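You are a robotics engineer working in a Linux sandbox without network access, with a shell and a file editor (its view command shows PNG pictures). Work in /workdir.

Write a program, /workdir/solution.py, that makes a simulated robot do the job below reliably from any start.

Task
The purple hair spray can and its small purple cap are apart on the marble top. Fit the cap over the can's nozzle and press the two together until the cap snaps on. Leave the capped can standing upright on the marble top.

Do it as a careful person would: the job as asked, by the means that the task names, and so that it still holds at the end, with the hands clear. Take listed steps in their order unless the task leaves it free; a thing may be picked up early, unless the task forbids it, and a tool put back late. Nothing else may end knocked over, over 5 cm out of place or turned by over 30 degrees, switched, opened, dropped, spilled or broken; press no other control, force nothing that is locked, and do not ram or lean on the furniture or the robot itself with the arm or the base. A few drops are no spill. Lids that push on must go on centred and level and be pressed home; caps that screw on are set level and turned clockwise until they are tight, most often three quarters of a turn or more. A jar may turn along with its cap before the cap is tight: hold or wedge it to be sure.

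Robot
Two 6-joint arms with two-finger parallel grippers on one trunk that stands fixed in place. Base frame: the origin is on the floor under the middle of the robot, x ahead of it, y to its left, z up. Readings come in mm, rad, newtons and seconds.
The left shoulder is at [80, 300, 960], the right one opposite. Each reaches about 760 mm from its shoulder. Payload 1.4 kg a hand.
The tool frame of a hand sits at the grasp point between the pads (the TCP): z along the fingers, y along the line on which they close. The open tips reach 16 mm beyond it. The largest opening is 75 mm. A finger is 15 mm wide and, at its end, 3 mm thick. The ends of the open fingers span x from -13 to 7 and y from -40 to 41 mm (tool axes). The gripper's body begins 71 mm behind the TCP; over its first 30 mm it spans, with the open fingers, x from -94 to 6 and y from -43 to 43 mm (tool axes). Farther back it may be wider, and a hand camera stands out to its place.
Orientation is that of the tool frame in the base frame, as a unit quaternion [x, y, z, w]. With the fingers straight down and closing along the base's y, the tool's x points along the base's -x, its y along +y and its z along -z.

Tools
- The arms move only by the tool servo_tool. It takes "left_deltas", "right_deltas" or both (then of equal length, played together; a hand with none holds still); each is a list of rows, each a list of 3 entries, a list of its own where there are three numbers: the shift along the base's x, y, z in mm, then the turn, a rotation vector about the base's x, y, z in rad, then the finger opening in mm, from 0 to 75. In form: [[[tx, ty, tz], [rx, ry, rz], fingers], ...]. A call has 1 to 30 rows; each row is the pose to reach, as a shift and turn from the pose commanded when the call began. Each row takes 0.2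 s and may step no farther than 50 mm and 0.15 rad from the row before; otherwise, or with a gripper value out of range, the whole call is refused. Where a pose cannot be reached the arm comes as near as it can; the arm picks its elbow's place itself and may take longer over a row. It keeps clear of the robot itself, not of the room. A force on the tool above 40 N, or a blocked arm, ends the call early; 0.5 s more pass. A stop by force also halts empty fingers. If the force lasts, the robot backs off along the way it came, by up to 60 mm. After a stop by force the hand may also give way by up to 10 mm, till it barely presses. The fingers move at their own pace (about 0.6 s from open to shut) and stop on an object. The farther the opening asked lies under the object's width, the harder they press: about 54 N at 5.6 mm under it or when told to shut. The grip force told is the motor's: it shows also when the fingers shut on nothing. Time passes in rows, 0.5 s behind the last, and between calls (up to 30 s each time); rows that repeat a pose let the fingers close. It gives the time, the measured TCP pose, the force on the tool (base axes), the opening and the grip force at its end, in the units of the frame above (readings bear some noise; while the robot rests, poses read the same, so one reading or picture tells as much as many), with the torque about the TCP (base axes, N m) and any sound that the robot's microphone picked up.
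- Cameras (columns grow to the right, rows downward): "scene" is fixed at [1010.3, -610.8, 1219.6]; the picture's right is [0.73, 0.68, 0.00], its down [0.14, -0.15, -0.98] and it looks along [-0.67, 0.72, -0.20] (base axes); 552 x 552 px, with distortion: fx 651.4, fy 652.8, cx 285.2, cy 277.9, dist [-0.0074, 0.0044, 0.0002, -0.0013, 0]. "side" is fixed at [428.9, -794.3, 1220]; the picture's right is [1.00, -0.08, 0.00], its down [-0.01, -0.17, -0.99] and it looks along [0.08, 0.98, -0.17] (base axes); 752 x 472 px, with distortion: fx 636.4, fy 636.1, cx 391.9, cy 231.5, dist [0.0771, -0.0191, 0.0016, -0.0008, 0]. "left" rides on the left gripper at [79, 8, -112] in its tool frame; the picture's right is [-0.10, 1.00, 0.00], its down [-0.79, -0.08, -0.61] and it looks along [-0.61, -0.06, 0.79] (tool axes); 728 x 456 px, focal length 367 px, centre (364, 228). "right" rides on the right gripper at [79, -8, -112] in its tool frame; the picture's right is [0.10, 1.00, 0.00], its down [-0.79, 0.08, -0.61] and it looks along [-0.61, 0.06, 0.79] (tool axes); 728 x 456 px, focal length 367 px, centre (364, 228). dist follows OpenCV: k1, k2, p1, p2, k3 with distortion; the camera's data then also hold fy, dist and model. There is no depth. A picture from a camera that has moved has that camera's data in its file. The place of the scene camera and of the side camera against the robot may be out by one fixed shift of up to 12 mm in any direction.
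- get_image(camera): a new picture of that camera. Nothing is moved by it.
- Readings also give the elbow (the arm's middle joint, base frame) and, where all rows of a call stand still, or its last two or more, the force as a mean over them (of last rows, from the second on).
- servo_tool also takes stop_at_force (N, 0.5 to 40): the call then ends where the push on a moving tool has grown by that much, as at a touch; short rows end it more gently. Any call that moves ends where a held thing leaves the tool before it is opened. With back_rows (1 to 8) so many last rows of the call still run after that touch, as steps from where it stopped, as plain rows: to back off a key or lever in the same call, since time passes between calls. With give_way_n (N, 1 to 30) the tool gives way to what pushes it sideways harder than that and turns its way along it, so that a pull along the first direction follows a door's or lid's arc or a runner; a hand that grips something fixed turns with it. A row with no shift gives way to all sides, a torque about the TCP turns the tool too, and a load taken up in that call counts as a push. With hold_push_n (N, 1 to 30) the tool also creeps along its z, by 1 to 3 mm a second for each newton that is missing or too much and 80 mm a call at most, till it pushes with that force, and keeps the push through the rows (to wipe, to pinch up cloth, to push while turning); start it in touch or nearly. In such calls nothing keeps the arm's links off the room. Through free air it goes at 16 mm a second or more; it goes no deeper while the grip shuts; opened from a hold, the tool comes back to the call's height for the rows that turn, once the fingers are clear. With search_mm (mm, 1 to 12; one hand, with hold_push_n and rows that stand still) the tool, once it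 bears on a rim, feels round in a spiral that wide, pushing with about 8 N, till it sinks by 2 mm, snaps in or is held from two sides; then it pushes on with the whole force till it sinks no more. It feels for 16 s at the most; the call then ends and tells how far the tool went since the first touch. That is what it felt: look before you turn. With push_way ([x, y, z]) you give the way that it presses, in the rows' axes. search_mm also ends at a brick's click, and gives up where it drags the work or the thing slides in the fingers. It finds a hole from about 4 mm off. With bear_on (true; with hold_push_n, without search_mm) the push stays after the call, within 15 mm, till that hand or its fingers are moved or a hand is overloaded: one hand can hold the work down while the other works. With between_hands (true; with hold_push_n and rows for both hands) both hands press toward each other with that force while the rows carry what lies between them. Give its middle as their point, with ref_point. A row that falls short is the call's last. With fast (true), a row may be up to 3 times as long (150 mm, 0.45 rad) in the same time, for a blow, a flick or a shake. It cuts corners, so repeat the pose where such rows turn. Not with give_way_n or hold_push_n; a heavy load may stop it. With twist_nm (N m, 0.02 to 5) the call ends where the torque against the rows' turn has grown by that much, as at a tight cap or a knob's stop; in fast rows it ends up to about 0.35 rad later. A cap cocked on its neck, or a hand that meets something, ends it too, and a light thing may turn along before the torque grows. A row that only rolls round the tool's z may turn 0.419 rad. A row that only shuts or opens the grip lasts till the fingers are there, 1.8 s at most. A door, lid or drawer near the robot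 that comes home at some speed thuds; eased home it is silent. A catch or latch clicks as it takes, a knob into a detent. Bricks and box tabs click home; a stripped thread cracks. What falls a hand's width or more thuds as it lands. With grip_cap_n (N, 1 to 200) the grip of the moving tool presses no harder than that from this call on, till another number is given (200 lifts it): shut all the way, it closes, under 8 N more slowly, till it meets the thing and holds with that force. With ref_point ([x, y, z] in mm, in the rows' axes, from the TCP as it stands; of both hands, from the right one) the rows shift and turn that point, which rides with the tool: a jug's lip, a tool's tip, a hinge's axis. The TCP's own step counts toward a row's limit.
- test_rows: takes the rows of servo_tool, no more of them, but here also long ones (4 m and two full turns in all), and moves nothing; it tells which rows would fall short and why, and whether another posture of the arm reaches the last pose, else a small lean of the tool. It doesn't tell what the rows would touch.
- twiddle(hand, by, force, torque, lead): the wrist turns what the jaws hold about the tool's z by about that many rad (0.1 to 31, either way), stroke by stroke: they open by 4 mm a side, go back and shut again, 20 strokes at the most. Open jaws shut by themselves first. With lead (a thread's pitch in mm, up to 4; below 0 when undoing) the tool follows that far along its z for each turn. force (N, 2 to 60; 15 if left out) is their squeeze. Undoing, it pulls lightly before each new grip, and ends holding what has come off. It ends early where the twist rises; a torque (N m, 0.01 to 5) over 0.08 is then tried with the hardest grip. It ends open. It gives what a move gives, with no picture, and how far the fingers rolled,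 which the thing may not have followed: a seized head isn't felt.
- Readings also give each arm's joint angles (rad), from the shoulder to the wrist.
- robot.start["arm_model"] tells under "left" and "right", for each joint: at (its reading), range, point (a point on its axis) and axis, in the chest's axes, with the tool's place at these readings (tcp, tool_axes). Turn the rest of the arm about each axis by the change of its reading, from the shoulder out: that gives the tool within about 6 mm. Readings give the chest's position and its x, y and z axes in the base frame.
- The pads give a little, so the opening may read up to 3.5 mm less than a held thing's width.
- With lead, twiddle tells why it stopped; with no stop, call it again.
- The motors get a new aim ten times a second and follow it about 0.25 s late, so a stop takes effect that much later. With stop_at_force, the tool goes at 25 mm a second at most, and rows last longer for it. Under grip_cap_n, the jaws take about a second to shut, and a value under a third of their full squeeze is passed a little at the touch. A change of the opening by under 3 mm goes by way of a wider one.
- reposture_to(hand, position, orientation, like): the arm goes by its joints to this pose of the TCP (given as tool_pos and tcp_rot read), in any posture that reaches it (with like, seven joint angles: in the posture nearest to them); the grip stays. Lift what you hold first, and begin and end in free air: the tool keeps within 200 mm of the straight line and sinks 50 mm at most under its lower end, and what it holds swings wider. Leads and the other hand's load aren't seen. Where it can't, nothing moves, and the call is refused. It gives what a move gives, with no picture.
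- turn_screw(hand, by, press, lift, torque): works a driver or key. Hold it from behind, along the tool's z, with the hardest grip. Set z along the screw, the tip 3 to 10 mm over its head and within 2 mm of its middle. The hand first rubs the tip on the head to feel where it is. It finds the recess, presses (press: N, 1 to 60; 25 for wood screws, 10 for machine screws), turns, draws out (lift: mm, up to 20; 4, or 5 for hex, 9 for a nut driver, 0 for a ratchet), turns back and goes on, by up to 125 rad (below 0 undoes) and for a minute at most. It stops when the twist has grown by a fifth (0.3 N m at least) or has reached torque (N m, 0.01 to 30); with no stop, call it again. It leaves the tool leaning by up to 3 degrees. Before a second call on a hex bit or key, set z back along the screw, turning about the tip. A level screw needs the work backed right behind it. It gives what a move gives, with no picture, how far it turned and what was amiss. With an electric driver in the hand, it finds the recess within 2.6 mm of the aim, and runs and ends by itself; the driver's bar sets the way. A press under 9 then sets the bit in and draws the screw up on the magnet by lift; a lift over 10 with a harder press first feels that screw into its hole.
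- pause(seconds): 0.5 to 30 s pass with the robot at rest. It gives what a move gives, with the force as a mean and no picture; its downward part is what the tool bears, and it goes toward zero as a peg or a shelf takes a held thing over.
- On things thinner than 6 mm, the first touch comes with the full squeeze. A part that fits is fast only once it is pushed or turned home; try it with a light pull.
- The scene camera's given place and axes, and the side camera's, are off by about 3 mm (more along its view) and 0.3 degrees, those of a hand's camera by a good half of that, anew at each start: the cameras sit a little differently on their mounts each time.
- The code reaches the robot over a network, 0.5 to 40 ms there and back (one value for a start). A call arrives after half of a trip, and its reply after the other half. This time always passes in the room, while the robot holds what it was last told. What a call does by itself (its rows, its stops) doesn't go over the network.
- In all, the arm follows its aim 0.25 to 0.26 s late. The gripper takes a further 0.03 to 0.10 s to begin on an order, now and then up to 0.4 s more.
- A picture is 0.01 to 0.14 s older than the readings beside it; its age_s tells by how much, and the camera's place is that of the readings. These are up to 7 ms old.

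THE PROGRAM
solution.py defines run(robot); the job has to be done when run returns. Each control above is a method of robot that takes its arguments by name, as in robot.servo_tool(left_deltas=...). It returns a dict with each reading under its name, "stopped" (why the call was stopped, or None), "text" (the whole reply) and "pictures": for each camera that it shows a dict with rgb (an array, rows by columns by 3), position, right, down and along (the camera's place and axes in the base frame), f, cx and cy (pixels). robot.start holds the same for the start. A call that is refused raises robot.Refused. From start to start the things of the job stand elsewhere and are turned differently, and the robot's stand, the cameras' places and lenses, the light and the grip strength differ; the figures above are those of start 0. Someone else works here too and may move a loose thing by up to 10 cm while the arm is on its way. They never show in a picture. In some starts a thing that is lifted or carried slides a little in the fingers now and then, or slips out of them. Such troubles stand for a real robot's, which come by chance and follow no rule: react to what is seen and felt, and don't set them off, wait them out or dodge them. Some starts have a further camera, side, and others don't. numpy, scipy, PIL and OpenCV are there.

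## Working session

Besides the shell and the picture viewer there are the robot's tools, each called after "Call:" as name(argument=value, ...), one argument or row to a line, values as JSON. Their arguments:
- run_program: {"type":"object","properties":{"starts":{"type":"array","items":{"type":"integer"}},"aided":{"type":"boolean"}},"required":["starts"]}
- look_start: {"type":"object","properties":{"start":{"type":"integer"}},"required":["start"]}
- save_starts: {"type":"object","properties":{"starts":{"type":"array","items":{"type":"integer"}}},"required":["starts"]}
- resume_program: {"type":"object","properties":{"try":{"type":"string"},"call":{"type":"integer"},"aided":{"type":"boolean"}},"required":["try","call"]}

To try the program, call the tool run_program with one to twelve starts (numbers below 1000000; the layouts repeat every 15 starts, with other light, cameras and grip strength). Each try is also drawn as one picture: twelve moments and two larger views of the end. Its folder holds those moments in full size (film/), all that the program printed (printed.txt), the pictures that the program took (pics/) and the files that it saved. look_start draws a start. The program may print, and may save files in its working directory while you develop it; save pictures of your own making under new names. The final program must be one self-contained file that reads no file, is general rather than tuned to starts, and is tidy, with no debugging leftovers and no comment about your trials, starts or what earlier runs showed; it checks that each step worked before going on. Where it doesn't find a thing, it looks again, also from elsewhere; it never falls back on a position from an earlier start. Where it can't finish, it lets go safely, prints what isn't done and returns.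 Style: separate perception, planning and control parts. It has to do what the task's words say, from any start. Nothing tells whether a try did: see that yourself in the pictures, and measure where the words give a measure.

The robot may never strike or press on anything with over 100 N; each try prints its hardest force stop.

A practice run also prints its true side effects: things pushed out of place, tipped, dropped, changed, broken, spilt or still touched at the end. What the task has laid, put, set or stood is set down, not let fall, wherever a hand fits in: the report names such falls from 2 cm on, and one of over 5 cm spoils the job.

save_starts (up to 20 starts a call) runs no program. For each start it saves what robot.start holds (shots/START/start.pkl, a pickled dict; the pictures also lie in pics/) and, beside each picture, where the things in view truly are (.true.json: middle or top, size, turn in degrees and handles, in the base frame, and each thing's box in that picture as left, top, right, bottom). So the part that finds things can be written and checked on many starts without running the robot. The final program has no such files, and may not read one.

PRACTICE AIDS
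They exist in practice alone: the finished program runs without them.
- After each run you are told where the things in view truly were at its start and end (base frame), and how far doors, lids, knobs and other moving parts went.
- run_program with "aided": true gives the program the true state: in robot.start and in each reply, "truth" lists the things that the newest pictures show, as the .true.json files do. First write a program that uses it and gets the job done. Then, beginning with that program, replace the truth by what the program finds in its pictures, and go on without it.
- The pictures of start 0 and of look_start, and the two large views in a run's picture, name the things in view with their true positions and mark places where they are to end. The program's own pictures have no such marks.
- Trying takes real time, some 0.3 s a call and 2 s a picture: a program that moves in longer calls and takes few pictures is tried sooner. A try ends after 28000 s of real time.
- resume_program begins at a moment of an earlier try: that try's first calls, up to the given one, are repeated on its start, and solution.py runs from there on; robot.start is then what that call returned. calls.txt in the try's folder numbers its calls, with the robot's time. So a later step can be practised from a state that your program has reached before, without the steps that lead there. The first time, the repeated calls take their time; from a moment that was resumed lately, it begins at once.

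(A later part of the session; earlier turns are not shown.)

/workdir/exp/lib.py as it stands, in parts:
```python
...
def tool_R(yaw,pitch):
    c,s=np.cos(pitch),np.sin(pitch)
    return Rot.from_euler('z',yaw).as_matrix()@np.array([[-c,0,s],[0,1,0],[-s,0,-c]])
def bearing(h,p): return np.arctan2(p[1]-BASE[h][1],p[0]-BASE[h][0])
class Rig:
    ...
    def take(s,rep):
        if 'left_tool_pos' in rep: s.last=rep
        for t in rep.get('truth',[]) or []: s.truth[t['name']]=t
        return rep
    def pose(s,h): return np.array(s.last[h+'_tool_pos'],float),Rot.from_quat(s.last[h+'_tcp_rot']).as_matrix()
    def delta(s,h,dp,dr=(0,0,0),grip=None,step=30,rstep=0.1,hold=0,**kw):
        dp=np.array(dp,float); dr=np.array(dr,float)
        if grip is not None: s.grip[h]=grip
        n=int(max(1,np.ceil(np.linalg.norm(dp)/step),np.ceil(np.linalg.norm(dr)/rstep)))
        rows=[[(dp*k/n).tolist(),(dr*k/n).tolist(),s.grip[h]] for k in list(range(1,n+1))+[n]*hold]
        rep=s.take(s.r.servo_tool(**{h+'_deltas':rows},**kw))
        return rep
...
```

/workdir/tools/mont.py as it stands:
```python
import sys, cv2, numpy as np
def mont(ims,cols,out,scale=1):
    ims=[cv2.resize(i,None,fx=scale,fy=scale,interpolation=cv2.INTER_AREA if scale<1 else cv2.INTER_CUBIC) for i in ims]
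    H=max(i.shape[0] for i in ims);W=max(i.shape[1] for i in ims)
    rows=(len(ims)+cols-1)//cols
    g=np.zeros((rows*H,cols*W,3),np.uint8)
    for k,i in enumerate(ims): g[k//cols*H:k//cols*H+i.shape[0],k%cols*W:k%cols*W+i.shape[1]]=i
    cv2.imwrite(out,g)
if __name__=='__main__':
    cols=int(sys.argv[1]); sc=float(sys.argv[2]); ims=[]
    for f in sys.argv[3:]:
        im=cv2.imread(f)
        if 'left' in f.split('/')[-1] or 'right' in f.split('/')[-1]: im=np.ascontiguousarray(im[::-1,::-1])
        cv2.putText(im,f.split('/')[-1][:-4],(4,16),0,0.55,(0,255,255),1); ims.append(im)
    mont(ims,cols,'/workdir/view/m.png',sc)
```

View /workdir/view/m.png

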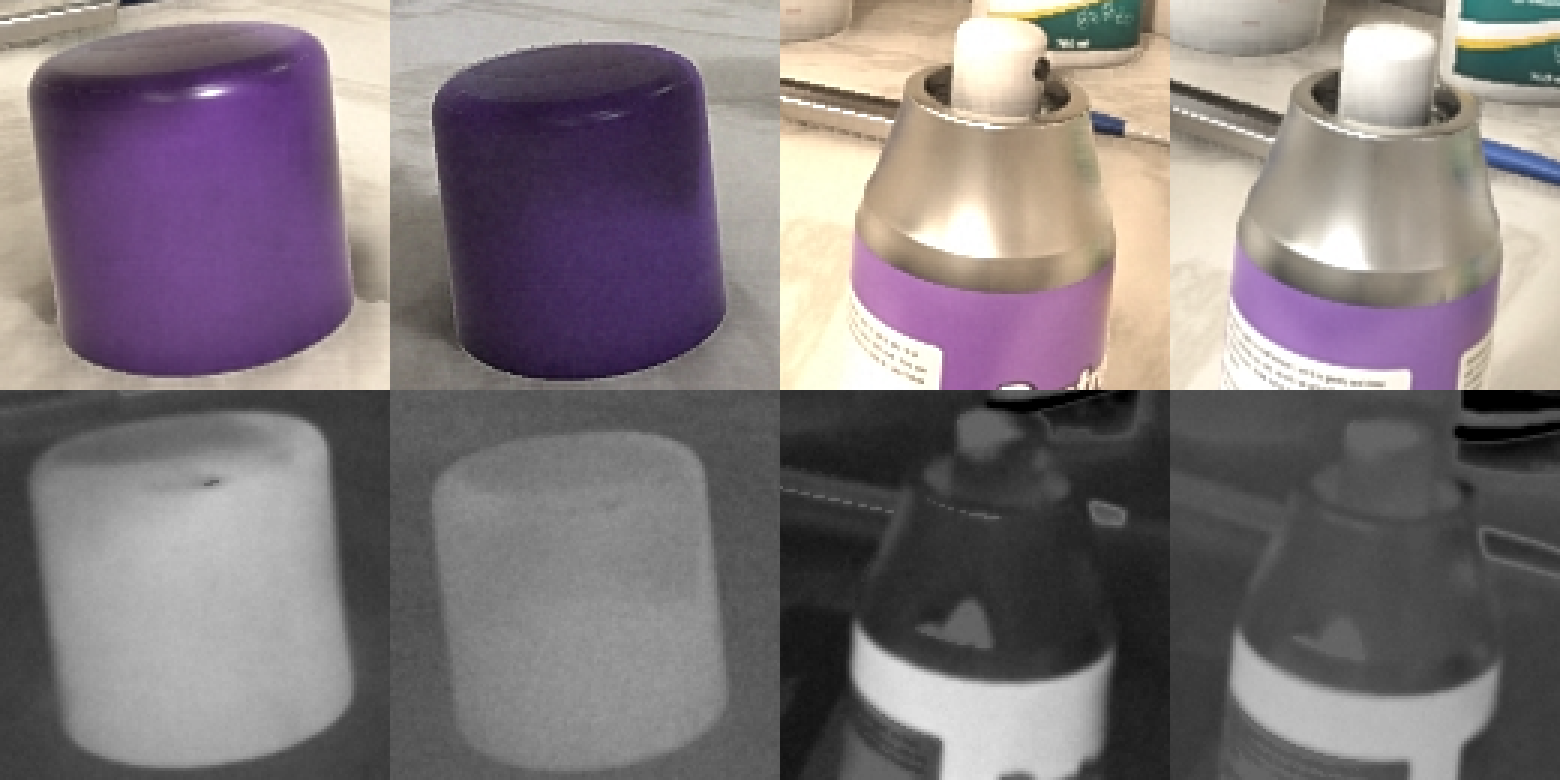

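```bash
cd /workdir && cat > exp/per.py <<'E'
from dataclasses import dataclass

import cv2
import numpy as np
from scipy.ndimage import map_coordinates
from scipy.spatial.transform import Rotation

UP = np.array([0.0, 0.0, 1.0])
TOP_Z = 860.0
RADIUS = 24.0
CAP_HEIGHT, CAP_FILLET = 43.0, 4.5
LABEL_LOW, LABEL_HIGH, BAND = 3.5, 115.0, 8.0


def unit(v):
    return v / np.linalg.norm(v)


def square_to(v, axis):
    """The part of v that is square to the unit vector axis."""
    return v - (v @ axis) * axis


def turn(rotvec):
    return Rotation.from_rotvec(rotvec).as_matrix()


@dataclass
class Sighting:
    """A round thing's pose: the middle of its foot and its axis."""
    foot: np.ndarray
    axis: np.ndarray
    quality: float = 0.0
    cover: float = 0.0

    def at(self, height):
        return self.foot + height * self.axis


class View:
    """One picture with its camera model and its purple maps."""

    def __init__(self, picture):
        self.position = np.array(picture["position"], float)
        self.axes = np.array([picture["right"], picture["down"], picture["along"]], float)
        self.focal = np.array([picture["f"], picture.get("fy", picture["f"])], float)
        self.centre = np.array([picture["cx"], picture["cy"]], float)
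        self.dist = np.array(picture.get("dist", np.zeros(5)), float)
        self.rgb = cv2.GaussianBlur(np.asarray(picture["rgb"], np.float32), (0, 0), 0.7)
        red, green, blue = np.moveaxis(self.rgb, -1, 0)
        self.tint = (red + blue) / 2 - green
        self.purple = (np.minimum(red, blue) - green > 3 + 0.06 * self.rgb.max(-1)) & (blue > 0.8 * red)

    def project(self, points):
        q = (np.asarray(points, float) - self.position) @ self.axes.T
        depth = np.maximum(q[..., 2], 1.0)
        x, y = q[..., 0] / depth, q[..., 1] / depth
        k1, k2, p1, p2, k3 = self.dist
        r2 = np.minimum(x * x + y * y, 2.0)
        gain = 1 + r2 * (k1 + r2 * (k2 + r2 * k3))
        u = x * gain + 2 * p1 * x * y + p2 * (r2 + 2 * x * x)
        v = y * gain + p1 * (r2 + 2 * y * y) + 2 * p2 * x * y
        return np.stack([u, v], -1) * self.focal + self.centre

    def rays(self, pixels):
        flat = ((pixels - self.centre) / self.focal).reshape(-1, 1, 2)
        flat = cv2.undistortPoints(flat, np.eye(3), self.dist).reshape(-1, 2)
        rays = np.c_[flat, np.ones(len(flat))] @ self.axes
        return rays / np.linalg.norm(rays, axis=1, keepdims=True)

    def shows(self, pixels, margin=0):
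        size = np.array(self.purple.shape[::-1])
        return np.all((pixels >= margin) & (pixels <= size - 1 - margin), axis=-1)

    def is_purple(self, pixels):
        size = np.array(self.purple.shape[::-1])
        index = np.clip(np.rint(pixels), 0, size - 1).astype(int)
        return self.purple[index[..., 1], index[..., 0]]


def facing_frame(view, thing):
    """Rows: toward the camera, sideways and along the thing's axis."""
    front = unit(square_to(view.position - thing.foot, thing.axis))
    return np.array([front, np.cross(thing.axis, front), thing.axis])


def ring(radius, height, angles):
    return np.c_[radius * np.cos(angles), radius * np.sin(angles), np.full(len(angles), height)]


class Cap:
    """The cap: a purple cylinder with a rounded top edge."""
    anchor = CAP_HEIGHT / 2
    inside = [[(y, z) for y in (-20, 0, 20) for z in zs] for zs in ((4, 12), (22,), (30, 37))]
    outside = [[(y, z) for z in (5, 20, 35)] for y in (-29, 29)]
    hull = np.vstack(
        [ring(RADIUS, 0.0, np.linspace(0, 2 * np.pi, 96, endpoint=False))]
        + [ring(RADIUS - CAP_FILLET * (1 - np.cos(a)), CAP_HEIGHT - CAP_FILLET * (1 - np.sin(a)),
                np.linspace(0, 2 * np.pi, 96, endpoint=False)) for a in np.linspace(0, np.pi / 2, 6)])

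    @classmethod
    def outline(cls, view, thing):
        points = thing.foot + cls.hull @ facing_frame(view, thing)
        pixels = view.project(points)
        loop = cv2.convexHull(pixels.astype(np.float32), returnPoints=False)[:, 0]
        loop = np.r_[loop, loop[0]]
        length = np.r_[0, np.cumsum(np.linalg.norm(np.diff(pixels[loop], axis=0), axis=1))]
        marks = np.linspace(0, length[-1], 120, endpoint=False)
        samples = np.stack([np.interp(marks, length, points[loop, i]) for i in range(3)], -1)
        return samples, np.roll(samples, -1, 0) - np.roll(samples, 1, 0), samples - thing.at(cls.anchor)


class Can:
    """The can, known by the two purple bands that run all round its label."""
    anchor = LABEL_HIGH - BAND / 2

    @staticmethod
    def outline(view, thing):
        frame = facing_frame(view, thing)
        distance = np.linalg.norm(square_to(view.position - thing.foot, thing.axis))
        limb = np.arccos(min(RADIUS / distance, 0.9))
        arc = np.arcsin(np.linspace(-0.94, 0.94, 30) * np.sin(limb))
        points, along, outward = [], [], []
        for height, sign in ((LABEL_LOW, -1), (LABEL_HIGH, 1)):
            points.append(ring(RADIUS, height, arc))
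            along.append(ring(1.0, 0.0, arc + np.pi / 2))
            outward.append(np.tile(sign * UP, (len(arc), 1)))
            for depth in np.linspace(1.5, BAND - 1, 8):
                sides = np.array([-limb, limb])
                points.append(ring(RADIUS, height - sign * depth, sides))
                along.append(np.tile(UP, (2, 1)))
                outward.append(ring(1.0, 0.0, sides))
        return thing.foot + np.vstack(points) @ frame, np.vstack(along) @ frame, np.vstack(outward) @ frame


def find_edges(view, pixels, normals, reach):
    """Offsets along the normals to where purple ends, and which of them were found."""
    steps = np.arange(-reach - 3, reach + 3.01, 0.5)
    line = pixels[:, None] + steps[:, None] * normals[:, None]
    tint = map_coordinates(view.tint, [line[..., 1], line[..., 0]], order=1, mode="nearest")
    purple = view.is_purple(line)
    fall = np.zeros_like(tint)
    fall[:, 2:-2] = tint[:, :-4] - tint[:, 4:]
    valid = np.zeros_like(purple)
    valid[:, 6:-6] = (purple[:, :-12] | purple[:, 3:-9]) & ~purple[:, 12:]
    score = np.where(valid, fall, 0) * (1 - 0.4 * (steps / reach) ** 2).clip(0)
    rows, best = np.arange(len(pixels))[:, None], score.argmax(1)[:, None]
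    window = (best + np.arange(-4, 5)).clip(0, len(steps) - 1)
    weights = (fall[rows, window] - 0.5 * fall[rows, best]).clip(0)
    offsets = (weights * steps[window]).sum(1) / (weights.sum(1) + 1e-9)
    return offsets, (score.max(1) > 4) & view.shows(pixels + offsets[:, None] * normals, 3)


def refine(view, shape, guess, tilt_sigma, height_sigma=1e3, reaches=(10, 7, 5, 4, 3, 3, 3)):
    """Fit the shape's outline to the purple edges, starting at and tied loosely to the guess."""
    thing = Sighting(guess.foot.copy(), guess.axis.copy())
    for reach in reaches:
        points, along, outward = shape.outline(view, thing)
        pixels = view.project(points)
        tangents = view.project(points + 0.01 * along) - pixels
        normals = tangents[:, ::-1] * [1, -1] / (np.linalg.norm(tangents, axis=1, keepdims=True) + 1e-12)
        normals *= np.sign(((view.project(points + 0.01 * outward) - pixels) * normals).sum(1))[:, None]
        offsets, found = find_edges(view, pixels, normals, reach)
        if found.sum() < 10:
            return Sighting(thing.foot, thing.axis)
        pivot, hinges = thing.at(shape.anchor), facing_frame(view, thing)[:2]
        moves = [np.broadcast_to(e, points.shape) for e in np.eye(3)] + [np.cross(h, points - pivot) for h in hinges]
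        jacobian = np.stack([((view.project(points + 1e-3 * m) - pixels) * normals).sum(1) / 1e-3 for m in moves], 1)
        prior = np.array([1 / 60, 1 / 60, 1 / min(height_sigma, 60), 1 / tilt_sigma, 1 / tilt_sigma])
        pull = np.r_[guess.at(shape.anchor) - pivot, hinges @ np.cross(thing.axis, guess.axis)]
        step, scale = np.zeros(5), reach / 4
        for _ in range(5):
            weights = found / (1 + ((offsets - jacobian @ step) / scale) ** 2) / scale ** 2
            normal = jacobian.T @ (weights[:, None] * jacobian) + np.diag(prior ** 2)
            step = np.linalg.solve(normal, jacobian.T @ (weights * offsets) + prior ** 2 * pull)
        axis = turn(step[3:] @ hinges) @ thing.axis
        thing = Sighting(pivot + step[:3] - shape.anchor * axis, axis)
    shown = view.shows(pixels, 3)
    good = found & (np.abs(offsets - jacobian @ step) < 1.2)
    thing.quality, thing.cover = good.sum() / max(shown.sum(), 1), good.mean()
    thing.res=(offsets - jacobian @ step); thing.px=pixels+offsets[:,None]*normals; thing.good=good; thing.found=found
    return thing


def template(view, shape, feet, axis):
    """How well the purple mask shows the shape at each of the feet (0 to 1)."""
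    front = view.position - feet
    front -= np.outer(front @ axis, axis)
    front /= np.linalg.norm(front, axis=1, keepdims=True)
    frames = np.stack([front, np.cross(axis, front), np.broadcast_to(axis, front.shape)], 1)
    score, weight = np.ones(len(feet)), np.zeros(len(feet))
    for points, wanted in shape.probes:
        pixels = view.project(feet[:, None] + points @ frames)
        shown = view.shows(pixels)
        hits = np.where(shown, view.is_purple(pixels) == wanted, 0.85).mean(1)
        score *= 0.15 + 0.85 * hits
    return score


def probe(sideways, heights, wanted, depth=None):
    """Points on the near wall (or at the given depth) that should or should not be purple."""
    points = [(np.sqrt(max(RADIUS ** 2 - y * y, 0)) if depth is None else depth, y, z)
              for y in sideways for z in heights]
    return np.array(points), wanted


Cap.probes = [probe((-21, -10, 0, 10, 21), (3, 12), True), probe((-21, -10, 0, 10, 21), (21, 29), True),
              probe((-19, -10, 0, 10, 19), (37,), True), probe((-21, 21), (5, 15, 25, 35), True),
              probe((-29,), (5, 15, 25, 35), False), probe((29,), (5, 15, 25, 35), False),
              probe((-18, -9, 0, 9, 18), (-5,), False), probe((-14, -7, 0, 7, 14), (49,), False, -16)]
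Can.probes = [probe((-21, -14, -7, 0, 7, 14, 21), (LABEL_HIGH - 3.5,), True),
              probe((-21, 21), (LABEL_HIGH - 3.5,), True),
              probe((-21, -14, -7, 0, 7, 14, 21), (LABEL_LOW + 4,), True),
              probe((-18, -9, 0, 9, 18), (LABEL_HIGH + 4,), False), probe((-18, -9, 0, 9, 18), (LABEL_LOW - 5,), False),
              probe((-29,), (8, 40, 70, 100, 111), False), probe((29,), (8, 40, 70, 100, 111), False)]


def search(view, shape, axes, foot_z, slack, tilt_sigma, near=None, within=np.inf):
    """The best sighting of the shape with its foot within slack of a height, or None."""
    rows, columns = np.nonzero(view.purple)
    if len(rows) < 12:
        return None
    pixels = np.c_[columns, rows].astype(float)
    pixels = pixels[np.random.default_rng(0).permutation(len(pixels))[:1200]]
    rays = view.rays(pixels)
    walls = (view.position + np.geomspace(70, 3200, 90)[:, None, None] * rays).reshape(-1, 3)
    ranges = np.linalg.norm(walls - view.position, axis=1)
    candidates = []
    for axis in axes:
        away = walls - view.position
        away -= np.outer(away @ axis, axis)
        feet = walls + RADIUS * away / np.linalg.norm(away, axis=1, keepdims=True) - shape.anchor * axis
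        keep = np.abs(feet[:, 2] - foot_z) < slack + tilt_sigma * 1.5 * ranges
        if near is not None:
            keep &= np.linalg.norm(feet[:, :2] - near[:2], axis=1) < within
        feet = feet[keep]
        if len(feet):
            scores = template(view, shape, feet, axis)
            candidates.append((scores.max(), feet[scores >= scores.max() - 1e-9], axis))
    if not candidates:
        return None
    score, feet, axis = max(candidates, key=lambda c: c[0])
    foot = feet[np.argmin(np.linalg.norm(feet - np.median(feet, 0), axis=1))]
    thing = refine(view, shape, Sighting(foot, axis), tilt_sigma)
    thing.score = template(view, shape, thing.foot[None], thing.axis)[0]
    thing.s0=score
    return thing
E
cat > tools/t4.py <<'E'
import sys,time; sys.path.insert(0,'/workdir/exp'); sys.path.insert(0,'/workdir/tools')
from per import *; import pickle,glob; from mont import mont
np.set_printoptions(precision=1,suppress=True,linewidth=200)
for s in (1,2,4,8,10,12):
  for f in sorted(glob.glob(f'runs/003_start{s}/shot_*.pkl')):
    d=pickle.load(open(f,'rb'))
    if d['cam']=='scene': continue
    v=View(d['pic']); shape,name=(Cap,'lid') if d['tag']=='cap' else (Can,'hair spray can')
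    t0=time.time(); t=search(v,shape,[UP],TOP_Z,15,0.08)
    tr=np.array(d['truth'][name]['centre']); tr[2]=860
    fr=facing_frame(v,Sighting(tr,UP))
    c=t.at(shape.anchor); ct=tr+shape.anchor*UP
    print(s,f[-16:-4],'q%.2f c%.2f s%.2f/%.2f'%(t.quality,t.cover,t.s0,t.score),'err',fr@(c-ct),'tilt',np.degrees(fr[:2]@t.axis),'rng %.0f %.1f'%(np.linalg.norm(ct-v.position),np.linalg.norm(c-v.position)-np.linalg.norm(ct-v.position)),'rms %.2f'%np.sqrt(np.mean(t.res[t.good]**2)),'%.1fs'%(time.time()-t0))
E
python3 tools/t4.py
```

```text
1 000_left_cap q1.00 c1.00 s1.00/1.00 err [ -3.9  -9.8 -51. ] tilt [-2.3  0.5] rng 374 28.6 rms 0.29 0.1s
1 001_left_cap q1.00 c1.00 s1.00/1.00 err [ -6.7 -11.1 -37.6] tilt [-3.   0.5] rng 274 21.1 rms 0.35 0.2s
1 002_left_cap q0.97 c0.97 s1.00/1.00 err [ -6.1 -10.5 -27.4] tilt [-3.3  0. ] rng 198 16.3 rms 0.45 0.2s
1 003_left_cap q1.00 c1.00 s1.00/1.00 err [  0.7  -7.6 -32.4] tilt [-3.5 -0. ] rng 283 18.1 rms 0.33 0.1s
1 004_left_cap q1.00 c0.60 s0.85/0.72 err [ -6.5 -11.7 -58.5] tilt [-5.   0.6] rng 402 37.3 rms 0.14 0.1s
1 05_right_can q0.75 c0.75 s1.00/0.83 err [-43.6  -1.    4.7] tilt [12.3 -1.2] rng 369 42.6 rms 0.48 0.3s
1 06_right_can q0.71 c0.71 s1.00/0.83 err [-30.1  -5.5   5.3] tilt [13.4 -0.5] rng 287 30.2 rms 0.53 0.3s
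1 07_right_can q0.77 c0.77 s0.88/0.38 err [ 9.  -2.2 23.2] tilt [ 2.2 -0.9] rng 256 -4.4 rms 0.41 0.2s
1 08_right_can q0.78 c0.78 s0.83/0.66 err [-37.8  -0.3   7.9] tilt [1.5 1.2] rng 214 38.6 rms 0.44 0.2s
1 09_right_can q0.74 c0.50 s0.76/0.76 err [-16.9   0.8  19.5] tilt [ 2.6 -2. ] rng 273 9.8 rms 0.14 0.1s
1 10_right_can q0.83 c0.41 s0.69/0.69 err [-11.1   1.2  15.8] tilt [ 2.8 -2.2] rng 215 3.5 rms 0.18 0.1s
2 000_left_cap q1.00 c1.00 s1.00/1.00 err [-30.2  21.2  10.2] tilt [ 6.5 -1.5] rng 373 23.8 rms 0.29 0.2s
2 001_left_cap q1.00 c1.00 s1.00/1.00 err [-18.9  15.9  10.8] tilt [ 6.2 -1.5] rng 274 15.3 rms 0.33 0.2s
2 002_left_cap q0.72 c0.72 s1.00/0.52 err [-14.1  12.2   6.9] tilt [ 2.8 -1.5] rng 199 11.7 rms 0.23 0.2s
2 003_left_cap q1.00 c1.00 s1.00/0.74 err [-19.4  15.6   4.2] tilt [ 5.2 -2. ] rng 283 15.0 rms 0.34 0.1s
2 004_left_cap q1.00 c1.00 s1.00/0.92 err [-32.8  20.2   8.4] tilt [ 6.8 -1.6] rng 406 25.6 rms 0.27 0.1s
2 05_right_can q0.73 c0.73 s0.88/0.44 err [-14.3  -4.9  22.7] tilt [-1.3 -3.9] rng 371 11.5 rms 0.32 0.2s
2 06_right_can q0.72 c0.72 s0.76/0.38 err [ -6.  -10.   18.6] tilt [ 0.7 -3.7] rng 284 6.6 rms 0.33 0.2s
2 07_right_can q0.74 c0.74 s0.88/0.44 err [-2.5 -8.4 20.2] tilt [ 1.2 -3.4] rng 256 6.2 rms 0.39 0.1s
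2 08_right_can q0.76 c0.76 s0.88/0.44 err [-2.1 -8.4 17.6] tilt [ 2.2 -1.1] rng 212 6.2 rms 0.31 0.1s
2 09_right_can q0.66 c0.50 s0.66/0.66 err [-22.1  -2.1  16.2] tilt [-0.5 -3. ] rng 272 16.1 rms 0.35 0.1s
2 10_right_can q0.74 c0.37 s0.69/0.69 err [-20.8  -5.3  13. ] tilt [ 2.3 -2.6] rng 214 13.3 rms 0.10 0.1s
4 000_left_cap q1.00 c1.00 s1.00/1.00 err [-30.3 -10.2  -1.4] tilt [5.7 1.5] rng 375 28.0 rms 0.36 0.1s
4 001_left_cap q1.00 c1.00 s1.00/1.00 err [-22.   -3.4   3.1] tilt [5.2 1.8] rng 272 19.8 rms 0.38 0.2s
4 002_left_cap q0.72 c0.72 s1.00/0.83 err [-18.7   1.9   0.1] tilt [-9.8  1.7] rng 197 17.8 rms 0.47 0.3s
4 003_left_cap q0.99 c0.99 s1.00/1.00 err [-19.   -4.5  -1.4] tilt [4.3 1.9] rng 285 17.0 rms 0.40 0.1s
4 004_left_cap q1.00 c1.00 s1.00/1.00 err [-30.5 -13.8  -4.1] tilt [4.6 1.5] rng 403 28.9 rms 0.35 0.1s
4 05_right_can q0.85 c0.85 s0.88/0.88 err [-3.7  0.8 13.6] tilt [-2.6  1.4] rng 371 1.9 rms 0.44 0.2s
4 06_right_can q0.75 c0.75 s0.88/0.88 err [ 1.5  0.6 12. ] tilt [-1.4  0.3] rng 288 -1.3 rms 0.34 0.2s
4 07_right_can q0.77 c0.77 s0.88/0.44 err [ 6.5 -1.5 11.4] tilt [0.8 0.6] rng 254 -4.5 rms 0.26 0.2s
4 08_right_can q0.76 c0.76 s0.88/0.44 err [ 5.8 -1.8  9.9] tilt [0.3 0.9] rng 212 -3.6 rms 0.26 0.1s
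4 09_right_can q0.72 c0.45 s0.76/0.67 err [-12.3  -4.5   8.4] tilt [1.7 3. ] rng 273 9.0 rms 0.27 0.1s
4 10_right_can q0.80 c0.40 s0.67/0.67 err [-7.7 -6.7  7.2] tilt [1.7 2.6] rng 216 3.7 rms 0.17 0.1s
8 000_left_cap q1.00 c1.00 s1.00/1.00 err [-17.8   8.8  -2.1] tilt [ 5. -2.] rng 373 17.0 rms 0.34 0.2s
8 001_left_cap q1.00 c1.00 s1.00/1.00 err [-11.5   6.1   0.6] tilt [ 4.1 -2.3] rng 277 10.8 rms 0.36 0.2s
8 002_left_cap q0.94 c0.94 s0.92/1.00 err [-5.7  5.9  0.9] tilt [ 4.  -2.3] rng 195 5.1 rms 0.40 0.2s
8 003_left_cap q1.00 c1.00 s1.00/1.00 err [-10.1   4.8  -1.8] tilt [ 4.3 -2. ] rng 283 9.6 rms 0.42 0.2s
8 004_left_cap q1.00 c1.00 s1.00/1.00 err [-19.2  10.5  -3.7] tilt [ 4.8 -2.3] rng 407 18.7 rms 0.30 0.1s
8 05_right_can q0.77 c0.77 s0.88/0.88 err [-5.5 -2.3 11.4] tilt [-2.1 -3.6] rng 368 3.9 rms 0.38 0.2s
8 06_right_can q0.77 c0.77 s0.88/0.88 err [-0.5 -6.  10.4] tilt [-0.3 -3.2] rng 287 0.8 rms 0.33 0.2s
8 07_right_can q0.77 c0.77 s0.73/0.37 err [ 2.2 -4.1 10. ] tilt [ 1.4 -1.4] rng 254 -0.5 rms 0.28 0.2s
8 08_right_can q0.76 c0.76 s0.73/0.37 err [ 0.1 -4.2  8.9] tilt [ 0.1 -1.3] rng 214 1.7 rms 0.26 0.1s
8 09_right_can q0.87 c0.43 s0.76/0.72 err [-15.5   1.8   7.6] tilt [ 1.8 -2.6] rng 273 12.0 rms 0.22 0.1s
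8 10_right_can q0.85 c0.42 s0.69/0.44 err [-12.4   2.4   6. ] tilt [ 1.7 -2.6] rng 213 8.7 rms 0.23 0.1s
10 000_left_cap q1.00 c1.00 s1.00/1.00 err [-11.9  -9.9 -33.5] tilt [1.3 0.2] rng 372 26.4 rms 0.38 0.1s
10 001_left_cap q0.99 c0.99 s1.00/1.00 err [-10.6  -9.8 -22.8] tilt [-0.5  0.6] rng 277 18.2 rms 0.37 0.2s
10 002_left_cap q0.78 c0.78 s1.00/1.00 err [ -5.9  -8.1 -16.8] tilt [-2.3  0.6] rng 199 11.9 rms 0.41 0.2s
10 003_left_cap q1.00 c1.00 s1.00/0.89 err [ -4.1  -7.1 -20.6] tilt [-0.4  0.9] rng 281 14.8 rms 0.38 0.1s
10 004_left_cap q0.98 c0.98 s1.00/1.00 err [ -8.2 -10.3 -37.9] tilt [0.6 0.7] rng 405 26.8 rms 0.33 0.1s
10 05_right_can q0.80 c0.80 s0.76/0.88 err [-7.8 -4.9 -2.5] tilt [-5.2 -0.3] rng 369 8.1 rms 0.45 0.2s
10 06_right_can q0.71 c0.71 s0.88/0.38 err [0.5 1.4 0.1] tilt [-1.6  0.4] rng 283 -0.5 rms 0.31 0.2s
10 07_right_can q0.75 c0.75 s0.76/0.32 err [ 1.  -0.7 -0.4] tilt [-1.3 -1.7] rng 257 -1.0 rms 0.25 0.2s
10 08_right_can q0.54 c0.54 s0.63/0.27 err [-94.2   8.3  22.7] tilt [3.1 5. ] rng 216 96.9 rms 0.38 0.1s
10 09_right_can q0.78 c0.39 s0.72/0.72 err [-15.1  -2.1  -4.7] tilt [-0.8  0.5] rng 270 15.8 rms 0.11 0.1s
10 10_right_can q0.78 c0.39 s0.67/0.65 err [-11.2   1.8  -3.6] tilt [-0.5  1. ] rng 214 11.6 rms 0.18 0.1s
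12 000_left_cap q1.00 c1.00 s1.00/1.00 err [-25.1  11.3   1.1] tilt [ 5.4 -0.5] rng 373 22.4 rms 0.31 0.2s
12 001_left_cap q1.00 c1.00 s1.00/1.00 err [-17.5   7.1   2.9] tilt [ 5.2 -0.7] rng 273 15.7 rms 0.34 0.2s
12 002_left_cap q0.87 c0.87 s1.00/1.00 err [-11.1   3.8   3. ] tilt [ 4.6 -0.6] rng 197 9.6 rms 0.45 0.2s
12 003_left_cap q1.00 c1.00 s1.00/1.00 err [-16.4   7.3  -0.9] tilt [ 4.6 -0.8] rng 286 14.6 rms 0.36 0.1s
12 004_left_cap q1.00 c1.00 s1.00/1.00 err [-26.9  11.1  -0.8] tilt [ 5.4 -0.5] rng 403 24.2 rms 0.31 0.1s
12 05_right_can q0.78 c0.78 s1.00/0.83 err [-35.   -2.   -0.8] tilt [14.5  1.3] rng 368 34.8 rms 0.52 0.2s
12 06_right_can q0.72 c0.72 s1.00/0.83 err [-26.1  -2.   -1.1] tilt [15.6  0.4] rng 285 26.1 rms 0.49 0.3s
12 07_right_can q0.75 c0.75 s1.00/0.45 err [-58.6  -4.8   3.7] tilt [ 0.2 -2. ] rng 256 58.6 rms 0.34 0.2s
12 08_right_can q0.74 c0.74 s1.00/0.55 err [-48.6  -7.5   2.5] tilt [ 0.2 -2.5] rng 216 48.3 rms 0.39 0.2s
12 09_right_can q0.72 c0.46 s0.79/0.76 err [-20.4  -3.2  14.4] tilt [3.2 1.1] rng 272 14.6 rms 0.17 0.1s
12 10_right_can q0.83 c0.41 s0.69/0.69 err [-17.5  -6.1  10.7] tilt [2.  1.2] rng 214 11.3 rms 0.19 0.1s
```

```bash
cd /workdir && cat > tools/t5.py <<'E'
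import sys,time,json; sys.path.insert(0,'/workdir/exp'); sys.path.insert(0,'/workdir/tools')
import per; from per import *; import pickle,glob
np.set_printoptions(precision=2,suppress=True,linewidth=200)
def sethull(R,H,F,Rt=None):
    Rt=Rt or R
    A=np.linspace(0,2*np.pi,96,endpoint=False)
    Cap.hull=np.vstack([ring(R,0.,A)]+[ring(Rt-F*(1-np.cos(a)),H-F*(1-np.sin(a)),A) for a in np.linspace(0,np.pi/2,6)])
caps=[];cans=[]
for s in (1,2,4,8,10,12):
  for f in sorted(glob.glob(f'runs/003_start{s}/shot_*.pkl')):
    d=pickle.load(open(f,'rb'))
    if d['tag']=='cap' and '004' not in f[-18:]:
        v=View(d['pic']); caps.append((v,search(v,Cap,[UP],TOP_Z,15,0.08)))
    if d['tag']=='can' and f[-18:-14] in('_005','_006','_007','_008') or f[-17:-14] in ('005','006','007','008'):
        cans.append((View(d['pic']),d))
for H in (43,44,45,46):
  for F,Rt in ((3,24),(4,24),(5,24),(6,24),(4,23.5),(5,23.5),(4,23),(5,23)):
    sethull(24,H,F,Rt)
    r=[refine(v,Cap,t,0.08,reaches=(5,4,3,3,3)) for v,t in caps]
    print(H,F,Rt,'%.3f'%np.mean([np.mean(np.minimum(t.res[t.found]**2,1)) for t in r]),end=' | ')
  print()
for LH in (100,103,106,108,110,112,115):
    per.LABEL_HIGH=LH; Can.anchor=LH-4
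    Can.probes = [probe((-21, -14, -7, 0, 7, 14, 21), (LH - 3.5,), True),
              probe((-21, 21), (LH - 3.5,), True),
              probe((-21, -14, -7, 0, 7, 14, 21), (LABEL_LOW + 4,), True),
              probe((-18, -9, 0, 9, 18), (LH + 4,), False), probe((-18, -9, 0, 9, 18), (LABEL_LOW - 5,), False),
              probe((-29,), (8, 40, 70, 100), False), probe((29,), (8, 40, 70, 100), False)]
    r=[search(v,Can,[UP],TOP_Z,15,0.08) for v,d in cans]
    print(LH,np.mean([t.quality for t in r]),np.mean([t.s0 for t in r]))
for LH in (118,120,122,124,126,128):
    per.LABEL_HIGH=LH; Can.anchor=LH-4
    Can.probes = [probe((-21, -14, -7, 0, 7, 14, 21), (LH - 3.5,), True),
              probe((-21, 21), (LH - 3.5,), True),
              probe((-21, -14, -7, 0, 7, 14, 21), (LABEL_LOW + 4,), True),
              probe((-18, -9, 0, 9, 18), (LH + 4,), False), probe((-18, -9, 0, 9, 18), (LABEL_LOW - 5,), False),
              probe((-29,), (8, 40, 70, 100), False), probe((29,), (8, 40, 70, 100), False)]
    r=[search(v,Can,[UP],TOP_Z,15,0.08) for v,d in cans]
    print(LH,np.mean([t.quality for t in r]),np.mean([t.s0 for t in r]))
E
python3 tools/t5.py
```

```text
43 3 24 0.116 | 43 4 24 0.133 | 43 5 24 0.161 | 43 6 24 0.207 | 43 4 23.5 0.071 | 43 5 23.5 0.098 | 43 4 23 0.053 | 43 5 23 0.075 | 
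44 3 24 0.079 | 44 4 24 0.076 | 44 5 24 0.085 | 44 6 24 0.115 | 44 4 23.5 0.034 | 44 5 23.5 0.038 | 44 4 23 0.058 | 44 5 23 0.059 | 
45 3 24 0.085 | 45 4 24 0.062 | 45 5 24 0.050 | 45 6 24 0.055 | 45 4 23.5 0.054 | 45 5 23.5 0.037 | 45 4 23 0.107 | 45 5 23 0.087 | 
46 3 24 0.125 | 46 4 24 0.090 | 46 5 24 0.061 | 46 6 24 0.042 | 46 4 23.5 0.112 | 46 5 23.5 0.078 | 46 4 23 0.173 | 46 5 23 0.143 | 
100 0.6775750517598343 0.5933870651291494
103 0.7114820565907523 0.5942994381053724
106 0.7019927536231885 0.6477521690316751
108 0.7024456521739131 0.6802352153752125
110 0.7259963768115941 0.7966799015199829
112 0.7246376811594203 0.8082801870748298
115 0.7481884057971014 0.8711086309523809
118 0.7898550724637682 0.8781919642857142
120 0.8460144927536231 0.8960900297619047
122 0.9067028985507246 0.892295386904762
124 0.9510869565217391 0.8898668154761905
126 0.9506340579710143 0.9175930059523809
128 0.9116847826086957 0.9266369047619047
```

```bash
cd /workdir && sed -i 's/^LABEL_LOW, LABEL_HIGH, BAND = .*/LABEL_LOW, LABEL_HIGH, BAND = 3.5, 125.0, 8.0/' exp/per.py && cat > tools/t6.py <<'E'
import sys,time,json; sys.path.insert(0,'/workdir/exp'); sys.path.insert(0,'/workdir/tools')
import per; from per import *; import pickle,glob
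from mont import mont
np.set_printoptions(precision=2,suppress=True,linewidth=200)
A=np.linspace(0,2*np.pi,96,endpoint=False)
def sethull(R,H,F,Rt=None):
    Cap.hull=np.vstack([ring(R,0.,A)]+[ring(Rt-F*(1-np.cos(a)),H-F*(1-np.sin(a)),A) for a in np.linspace(0,np.pi/2,6)])
sethull(24,44.3,4.4,23.5)
out={Cap:[],Can:[]}; ims=[]
for i in range(20):
    s=pickle.load(open(f'shots/{i}/start.pkl','rb'))
    for cam in ('scene','side'):
        if cam not in s['pictures']: continue
        th={t['name']:t for t in json.load(open(f'shots/{i}/pics/000_{cam}.true.json'))['things']}
        v=View(s['pictures'][cam])
        for shape,n in ((Cap,'lid'),(Can,'hair spray can')):
            if n not in th: continue
            tr=np.array(th[n]['centre']); tr[2]=860
            t=search(v,shape,[UP],TOP_Z,20,0.005)
            if t is None or t.cover<0.85: continue
            rt=np.linalg.norm(tr+shape.anchor*UP-v.position); r=np.linalg.norm(t.at(shape.anchor)-v.position)
            if rt<1100: out[shape].append((rt,r/rt))
            if shape is Can and rt<850:
                im=s['pictures'][cam]['rgb'][...,::-1].copy(); c=v.project(t.at(135)); x0,y0=int(c[0]-35),int(c[1]-35)
                im=cv2.resize(im[y0:y0+70,x0:x0+70],None,fx=5,fy=5,interpolation=cv2.INTER_CUBIC)
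                fr=facing_frame(v,t)
                for z in range(125,166,5):
                    for y in (-24,-16,-8,0,8,16,24):
                        p=(v.project(t.at(z)+y*fr[1])-[x0,y0]+0.5)*5
                        cv2.circle(im,(int(p[0]),int(p[1])),1,(0,0,255) if z%25==0 else (0,255,0),-1)
                ims.append(im)
for k,o in out.items(): print(k.__name__,np.array(o).round(3).tolist(),np.mean(np.array(o)[:,1]))
mont(ims[:4],4,'view/m.png',1)
E
python3 tools/t6.py
```

```text
Cap [[932.466, 1.044], [723.84, 1.045], [840.983, 1.05], [925.345, 1.04], [913.165, 1.06], [800.081, 1.047], [714.769, 1.042], [830.302, 1.04], [826.466, 1.053], [886.559, 1.05], [854.603, 1.042], [1023.811, 1.048], [868.021, 1.053]] 1.0470962757071864
Can [[662.497, 1.068], [844.878, 1.074]] 1.0708022355612568
```

View /workdir/view/m.png

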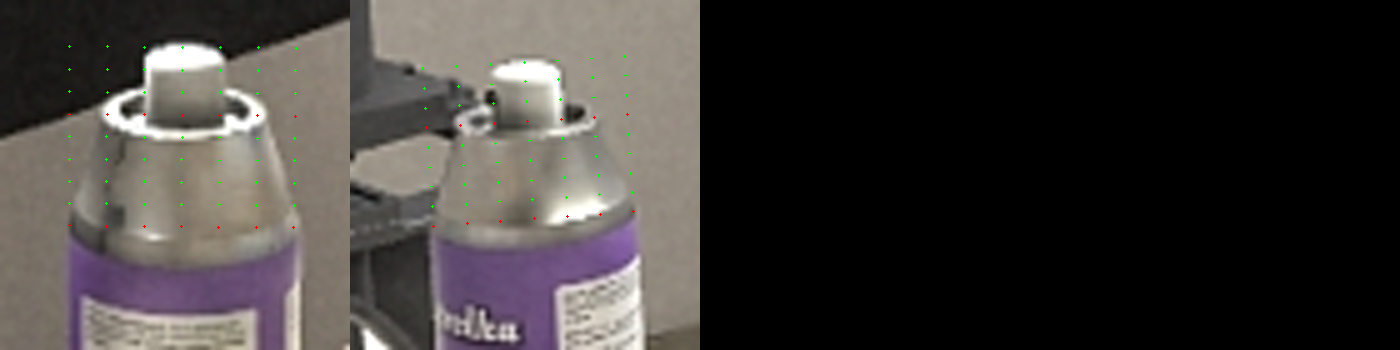

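```bash
cd /workdir && cat > exp/e3.py <<'E'
def fk(m,q):
    R=np.eye(3); t=np.zeros(3)
    for i in (0,1,3,4,5,6):
        a=np.array(m['axis'][i]); p=np.array(m['point'][i]); Ri=Rot.from_rotvec(a/np.linalg.norm(a)*(q[i]-m['at'][i])).as_matrix()
        t=t+R@(p-Ri@p); R=R@Ri
    return R@np.array(m['tcp'])+t+[0,0,960], R@Rot.from_matrix(np.array(m['tool_axes']).T).as_matrix()
def run(robot):
    g=Rig(robot); m=robot.start['arm_model']['left']; h='left'
    g.delta(h,[-40,0,150])
    tgt=np.array([500,80,1050.]); R=tool_R(bearing(h,tgt),np.radians(45))
    p0,R0=g.pose(h); g.delta(h,tgt-p0,Rot.from_matrix(R@R0.T).as_rotvec())
    q0=np.array(g.last['left_joint angles']); cur=np.zeros(7); log=[]
    def play(offs,tag):
        nonlocal cur
        pa,Ra=fk(m,q0+cur); rows=[]
        for o in offs:
            pb,Rb=fk(m,q0+o); rows.append([(pb-pa).tolist(),Rot.from_matrix(Rb@Ra.T).as_rotvec().tolist(),75])
        g.take(robot.servo_tool(left_deltas=rows)); cur=np.array(offs[-1])
        log.append(dict(tag=tag,cmd=cur.copy(),q=np.array(g.last['left_joint angles'])-q0,p=g.pose(h)[0],pc=fk(m,q0+cur)[0],F=g.last['left_force'],T=g.last['left_wrist_torque']))
    one=np.array([1,1,0,1,1,1,1.])
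    for a in list(np.arange(0,0.04,0.003))+list(np.arange(0.04,-0.04,-0.003))+list(np.arange(-0.04,0.0,0.003)):
        play([a*one],'sweep')
    rng=np.random.default_rng(1)
    for mode,amps in (('none',[]),('d6',[.02,-.017,.014,-.011,.008,-.005]),('d12',[.02,.02,-.017,-.017,.014,.014,-.011,-.011,.008,.008,-.005,-.005]),('d10',[.02,-.02,.017,-.017,.014,-.014,.011,-.011,.008,-.008,.005,-.005])):
        for k in range(8):
            c=rng.normal(0,0.012,7)*one
            play([c]+[c+a*one for a in amps]+[c],mode)
    pickle.dump(log,open('log.pkl','wb'))
E
cat exp/lib.py exp/e3.py > solution.py
```

```text
(no output)
```

Call:
run_program(
  starts=[2,10],
)

```text
start 2: the program ran to its end; ended at 121 s after 89 calls; force stops 0; side effects: none; picture: runs/004_start2/film.png
truly, at the start (base frame, mm): hair spray can middle [560.0, -73.0, 937.0], turned 126.0 degrees; lid middle [500.0, 80.0, 881.0], turned -90.0 degrees; sponge middle [670.0, -270.0, 876.0]; plastic cup middle [690.0, -400.0, 910.0], turned -90.0 degrees; top left drawer middle [576.0, 475.0, 693.0], slid to -0.0 (shut 0.0, open 420.0); top right drawer middle [576.0, -565.0, 693.0], slid to 0.0 (shut 0.0, open 420.0); squeegee middle [720.0, 150.0, 872.0], turned -90.0 degrees; microfibre cloth middle [761.0, 509.0, 863.0], its own corners [[595.0, 679.0, 863.0], [593.0, 355.0, 863.0], [916.0, 347.0, 865.0], [918.0, 670.0, 863.0]], 100% lying open; bud vase middle [830.0, -250.0, 935.0], turned -90.0 degrees; right cupboard door middle [371.0, -196.0, 462.0], turned to 0.0 degrees (shut 0.0, open 105.0)
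truly, at the end (base frame, mm): hair spray can middle [560.0, -73.0, 937.0], turned 126.0 degrees; lid middle [500.0, 80.0, 881.0], turned -90.0 degrees; sponge middle [670.0, -270.0, 876.0]; plastic cup middle [690.0, -400.0, 910.0], turned -90.0 degrees; squeegee middle [720.0, 150.0, 872.0], turned -90.0 degrees; top right drawer middle [576.0, -565.0, 693.0], slid to 0.0 (shut 0.0, open 420.0); toothbrush middle [845.0, -60.0, 868.0], turned -87.0 degrees; bud vase middle [830.0, -250.0, 935.0], turned -90.0 degrees; glass spray trigger middle [929.0, 40.0, 1085.0], turned to -0.0 degrees (shut 0.0, open 20.0); right cupboard door middle [371.0, -196.0, 462.0], turned to 0.0 degrees (shut 0.0, open 105.0)
truly, parts that move: top left drawer slides from 0 (shut) to 420 (open) mm: -0 at the start, -0 to -0 on the way, -0 at the end; top right drawer slides from 0 (shut) to 420 (open) mm: 0 at the start, 0 to 0 on the way, 0 at the end; right cupboard door turns from 0 (shut) to 105 (open) degrees: 0 at the start, 0 to 0 on the way, 0 at the end; glass spray trigger turns from 0 (shut) to 20 (open) degrees: -0 at the start, -0 to -0 on the way, -0 at the end

start 10: the program ran to its end; ended at 124 s after 89 calls; force stops 0; side effects: none; picture: runs/004_start10/film.png
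truly, at the start (base frame, mm): hair spray can middle [533.0, -154.0, 937.0], turned -13.0 degrees; lid middle [550.0, 30.0, 881.0], turned -90.0 degrees; sponge middle [720.0, -320.0, 876.0]; top left drawer middle [626.0, 425.0, 693.0], slid to -0.0 (shut 0.0, open 420.0); plastic cup middle [740.0, -450.0, 910.0], turned -90.0 degrees; right cupboard door middle [421.0, -246.0, 462.0], turned to 0.0 degrees (shut 0.0, open 105.0); top right drawer middle [626.0, -615.0, 693.0], slid to 0.0 (shut 0.0, open 420.0); squeegee middle [770.0, 100.0, 872.0], turned -90.0 degrees; microfibre cloth middle [811.0, 459.0, 863.0], its own corners [[645.0, 629.0, 863.0], [643.0, 305.0, 863.0], [966.0, 297.0, 865.0], [968.0, 620.0, 863.0]], 100% lying open
truly, at the end (base frame, mm): hair spray can middle [533.0, -154.0, 937.0], turned -13.0 degrees; lid middle [550.0, 30.0, 881.0], turned -90.0 degrees; sponge middle [720.0, -320.0, 876.0]; squeegee middle [770.0, 100.0, 872.0], turned -90.0 degrees; plastic cup middle [740.0, -450.0, 910.0], turned -90.0 degrees; right cupboard door middle [421.0, -246.0, 462.0], turned to 0.0 degrees (shut 0.0, open 105.0); top right drawer middle [626.0, -615.0, 693.0], slid to 0.0 (shut 0.0, open 420.0)
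truly, parts that move: top left drawer slides from 0 (shut) to 420 (open) mm: -0 at the start, -0 to -0 on the way, -0 at the end; right cupboard door turns from 0 (shut) to 105 (open) degrees: 0 at the start, 0 to 0 on the way, 0 at the end; top right drawer slides from 0 (shut) to 420 (open) mm: 0 at the start, 0 to 0 on the way, 0 at the end
```

```bash
cd /workdir && cat > tools/t7.py <<'E'
import pickle,numpy as np,cv2,sys
np.set_printoptions(precision=1,suppress=True,linewidth=200)
idx=[0,1,3,4,5,6]; tiles=[]
for s in (2,10):
    L=pickle.load(open(f'runs/004_start{s}/log.pkl','rb'))
    row=[]
    for j in idx:
        im=np.full((250,250,3),255,np.uint8)
        P=np.array([[l['cmd'][j],l['q'][j]] for l in L if l['tag']=='sweep'])
        px=np.c_[125+P[:,0]*2500,125-P[:,1]*2500].astype(np.int32)
        cv2.line(im,(0,250),(250,0),(200,200,200)); cv2.polylines(im,[px],False,(255,0,0))
        for p in px: cv2.circle(im,tuple(map(int,p)),2,(0,0,255),-1)
        row.append(im)
    tiles.append(np.hstack(row))
    for mode in ('none','d6','d12','d10'):
        E=np.array([(l['q']-l['cmd'])[idx] for l in L if l['tag']==mode])*1000
        Pe=np.array([l['p']-l['pc'] for l in L if l['tag']==mode])
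        print(s,mode,'mean',E.mean(0),'sd',E.std(0),'pos',Pe.mean(0),Pe.std(0),'F',np.mean([l['F'] for l in L if l['tag']==mode],0),np.std([l['F'] for l in L if l['tag']==mode],0))
cv2.imwrite('view/m.png',np.vstack(tiles))
E
python3 tools/t7.py
```

```text
2 none mean [  0.3   3.9   4.7  -4.9  -1.3 -12.2] sd [2.9 8.6 6.2 4.9 3.2 4.5] pos [ 0.6 -0.2 -3. ] [2.  1.3 3.2] F [0.5 0.1 0.1] [2.5 1.5 1.7]
2 d6 mean [  0.9   8.4   2.6  -2.7  -2.5 -11.1] sd [1.3 2.5 4.8 3.  2.  1.4] pos [ 0.8 -0.8 -4.4] [0.7 0.5 0.9] F [ 0.3  0.2 -0.4] [1.6 1.1 1.1]
2 d12 mean [  1.2   5.3   7.2  -6.3  -1.8 -11.4] sd [1.7 5.2 4.2 3.7 2.  1.9] pos [ 0.5 -0.5 -4.5] [0.6 0.6 2.6] F [ 0.  -0.  -0.2] [2.1 1.3 2. ]
2 d10 mean [  1.4   5.7   3.8  -3.2  -2.3 -10.6] sd [2.1 3.1 5.4 1.7 2.4 1.4] pos [ 0.2 -0.8 -3.5] [0.9 1.1 1.4] F [ 0.8 -0.3  0.6] [2.5 1.7 1.8]
10 none mean [  3.5   2.9  18.1 -21.1   3.6  -6.8] sd [3.6 9.5 5.3 6.5 4.7 4.3] pos [ 1.3 -1.4 -5.5] [2.2 1.7 3.3] F [ 1.1 -0.3  0.7] [3.1 1.3 1.9]
10 d6 mean [  6.5   3.3  19.4 -17.6   7.5  -3.9] sd [2.4 4.9 5.5 2.4 2.  1.3] pos [ 0.  -1.7 -7. ] [1.1 1.  1.1] F [-1.1  0.9 -1.2] [3.3 2.1 2.5]
10 d12 mean [  3.4   0.7  24.5 -21.3   2.6  -7.9] sd [1.8 3.  6.9 2.9 2.  1.1] pos [ 0.1 -0.8 -7.1] [0.9 0.8 1.9] F [ 1.8 -0.9  1.2] [2.7 1.2 2.1]
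10 d10 mean [  2.6   2.5  15.7 -15.3   3.7  -6.9] sd [1.7 4.5 5.8 4.  2.7 1.9] pos [ 0.6 -0.7 -5.2] [0.8 0.7 1.5] F [-0.5  0.3 -0.5] [2.2 1.4 1.8]
```

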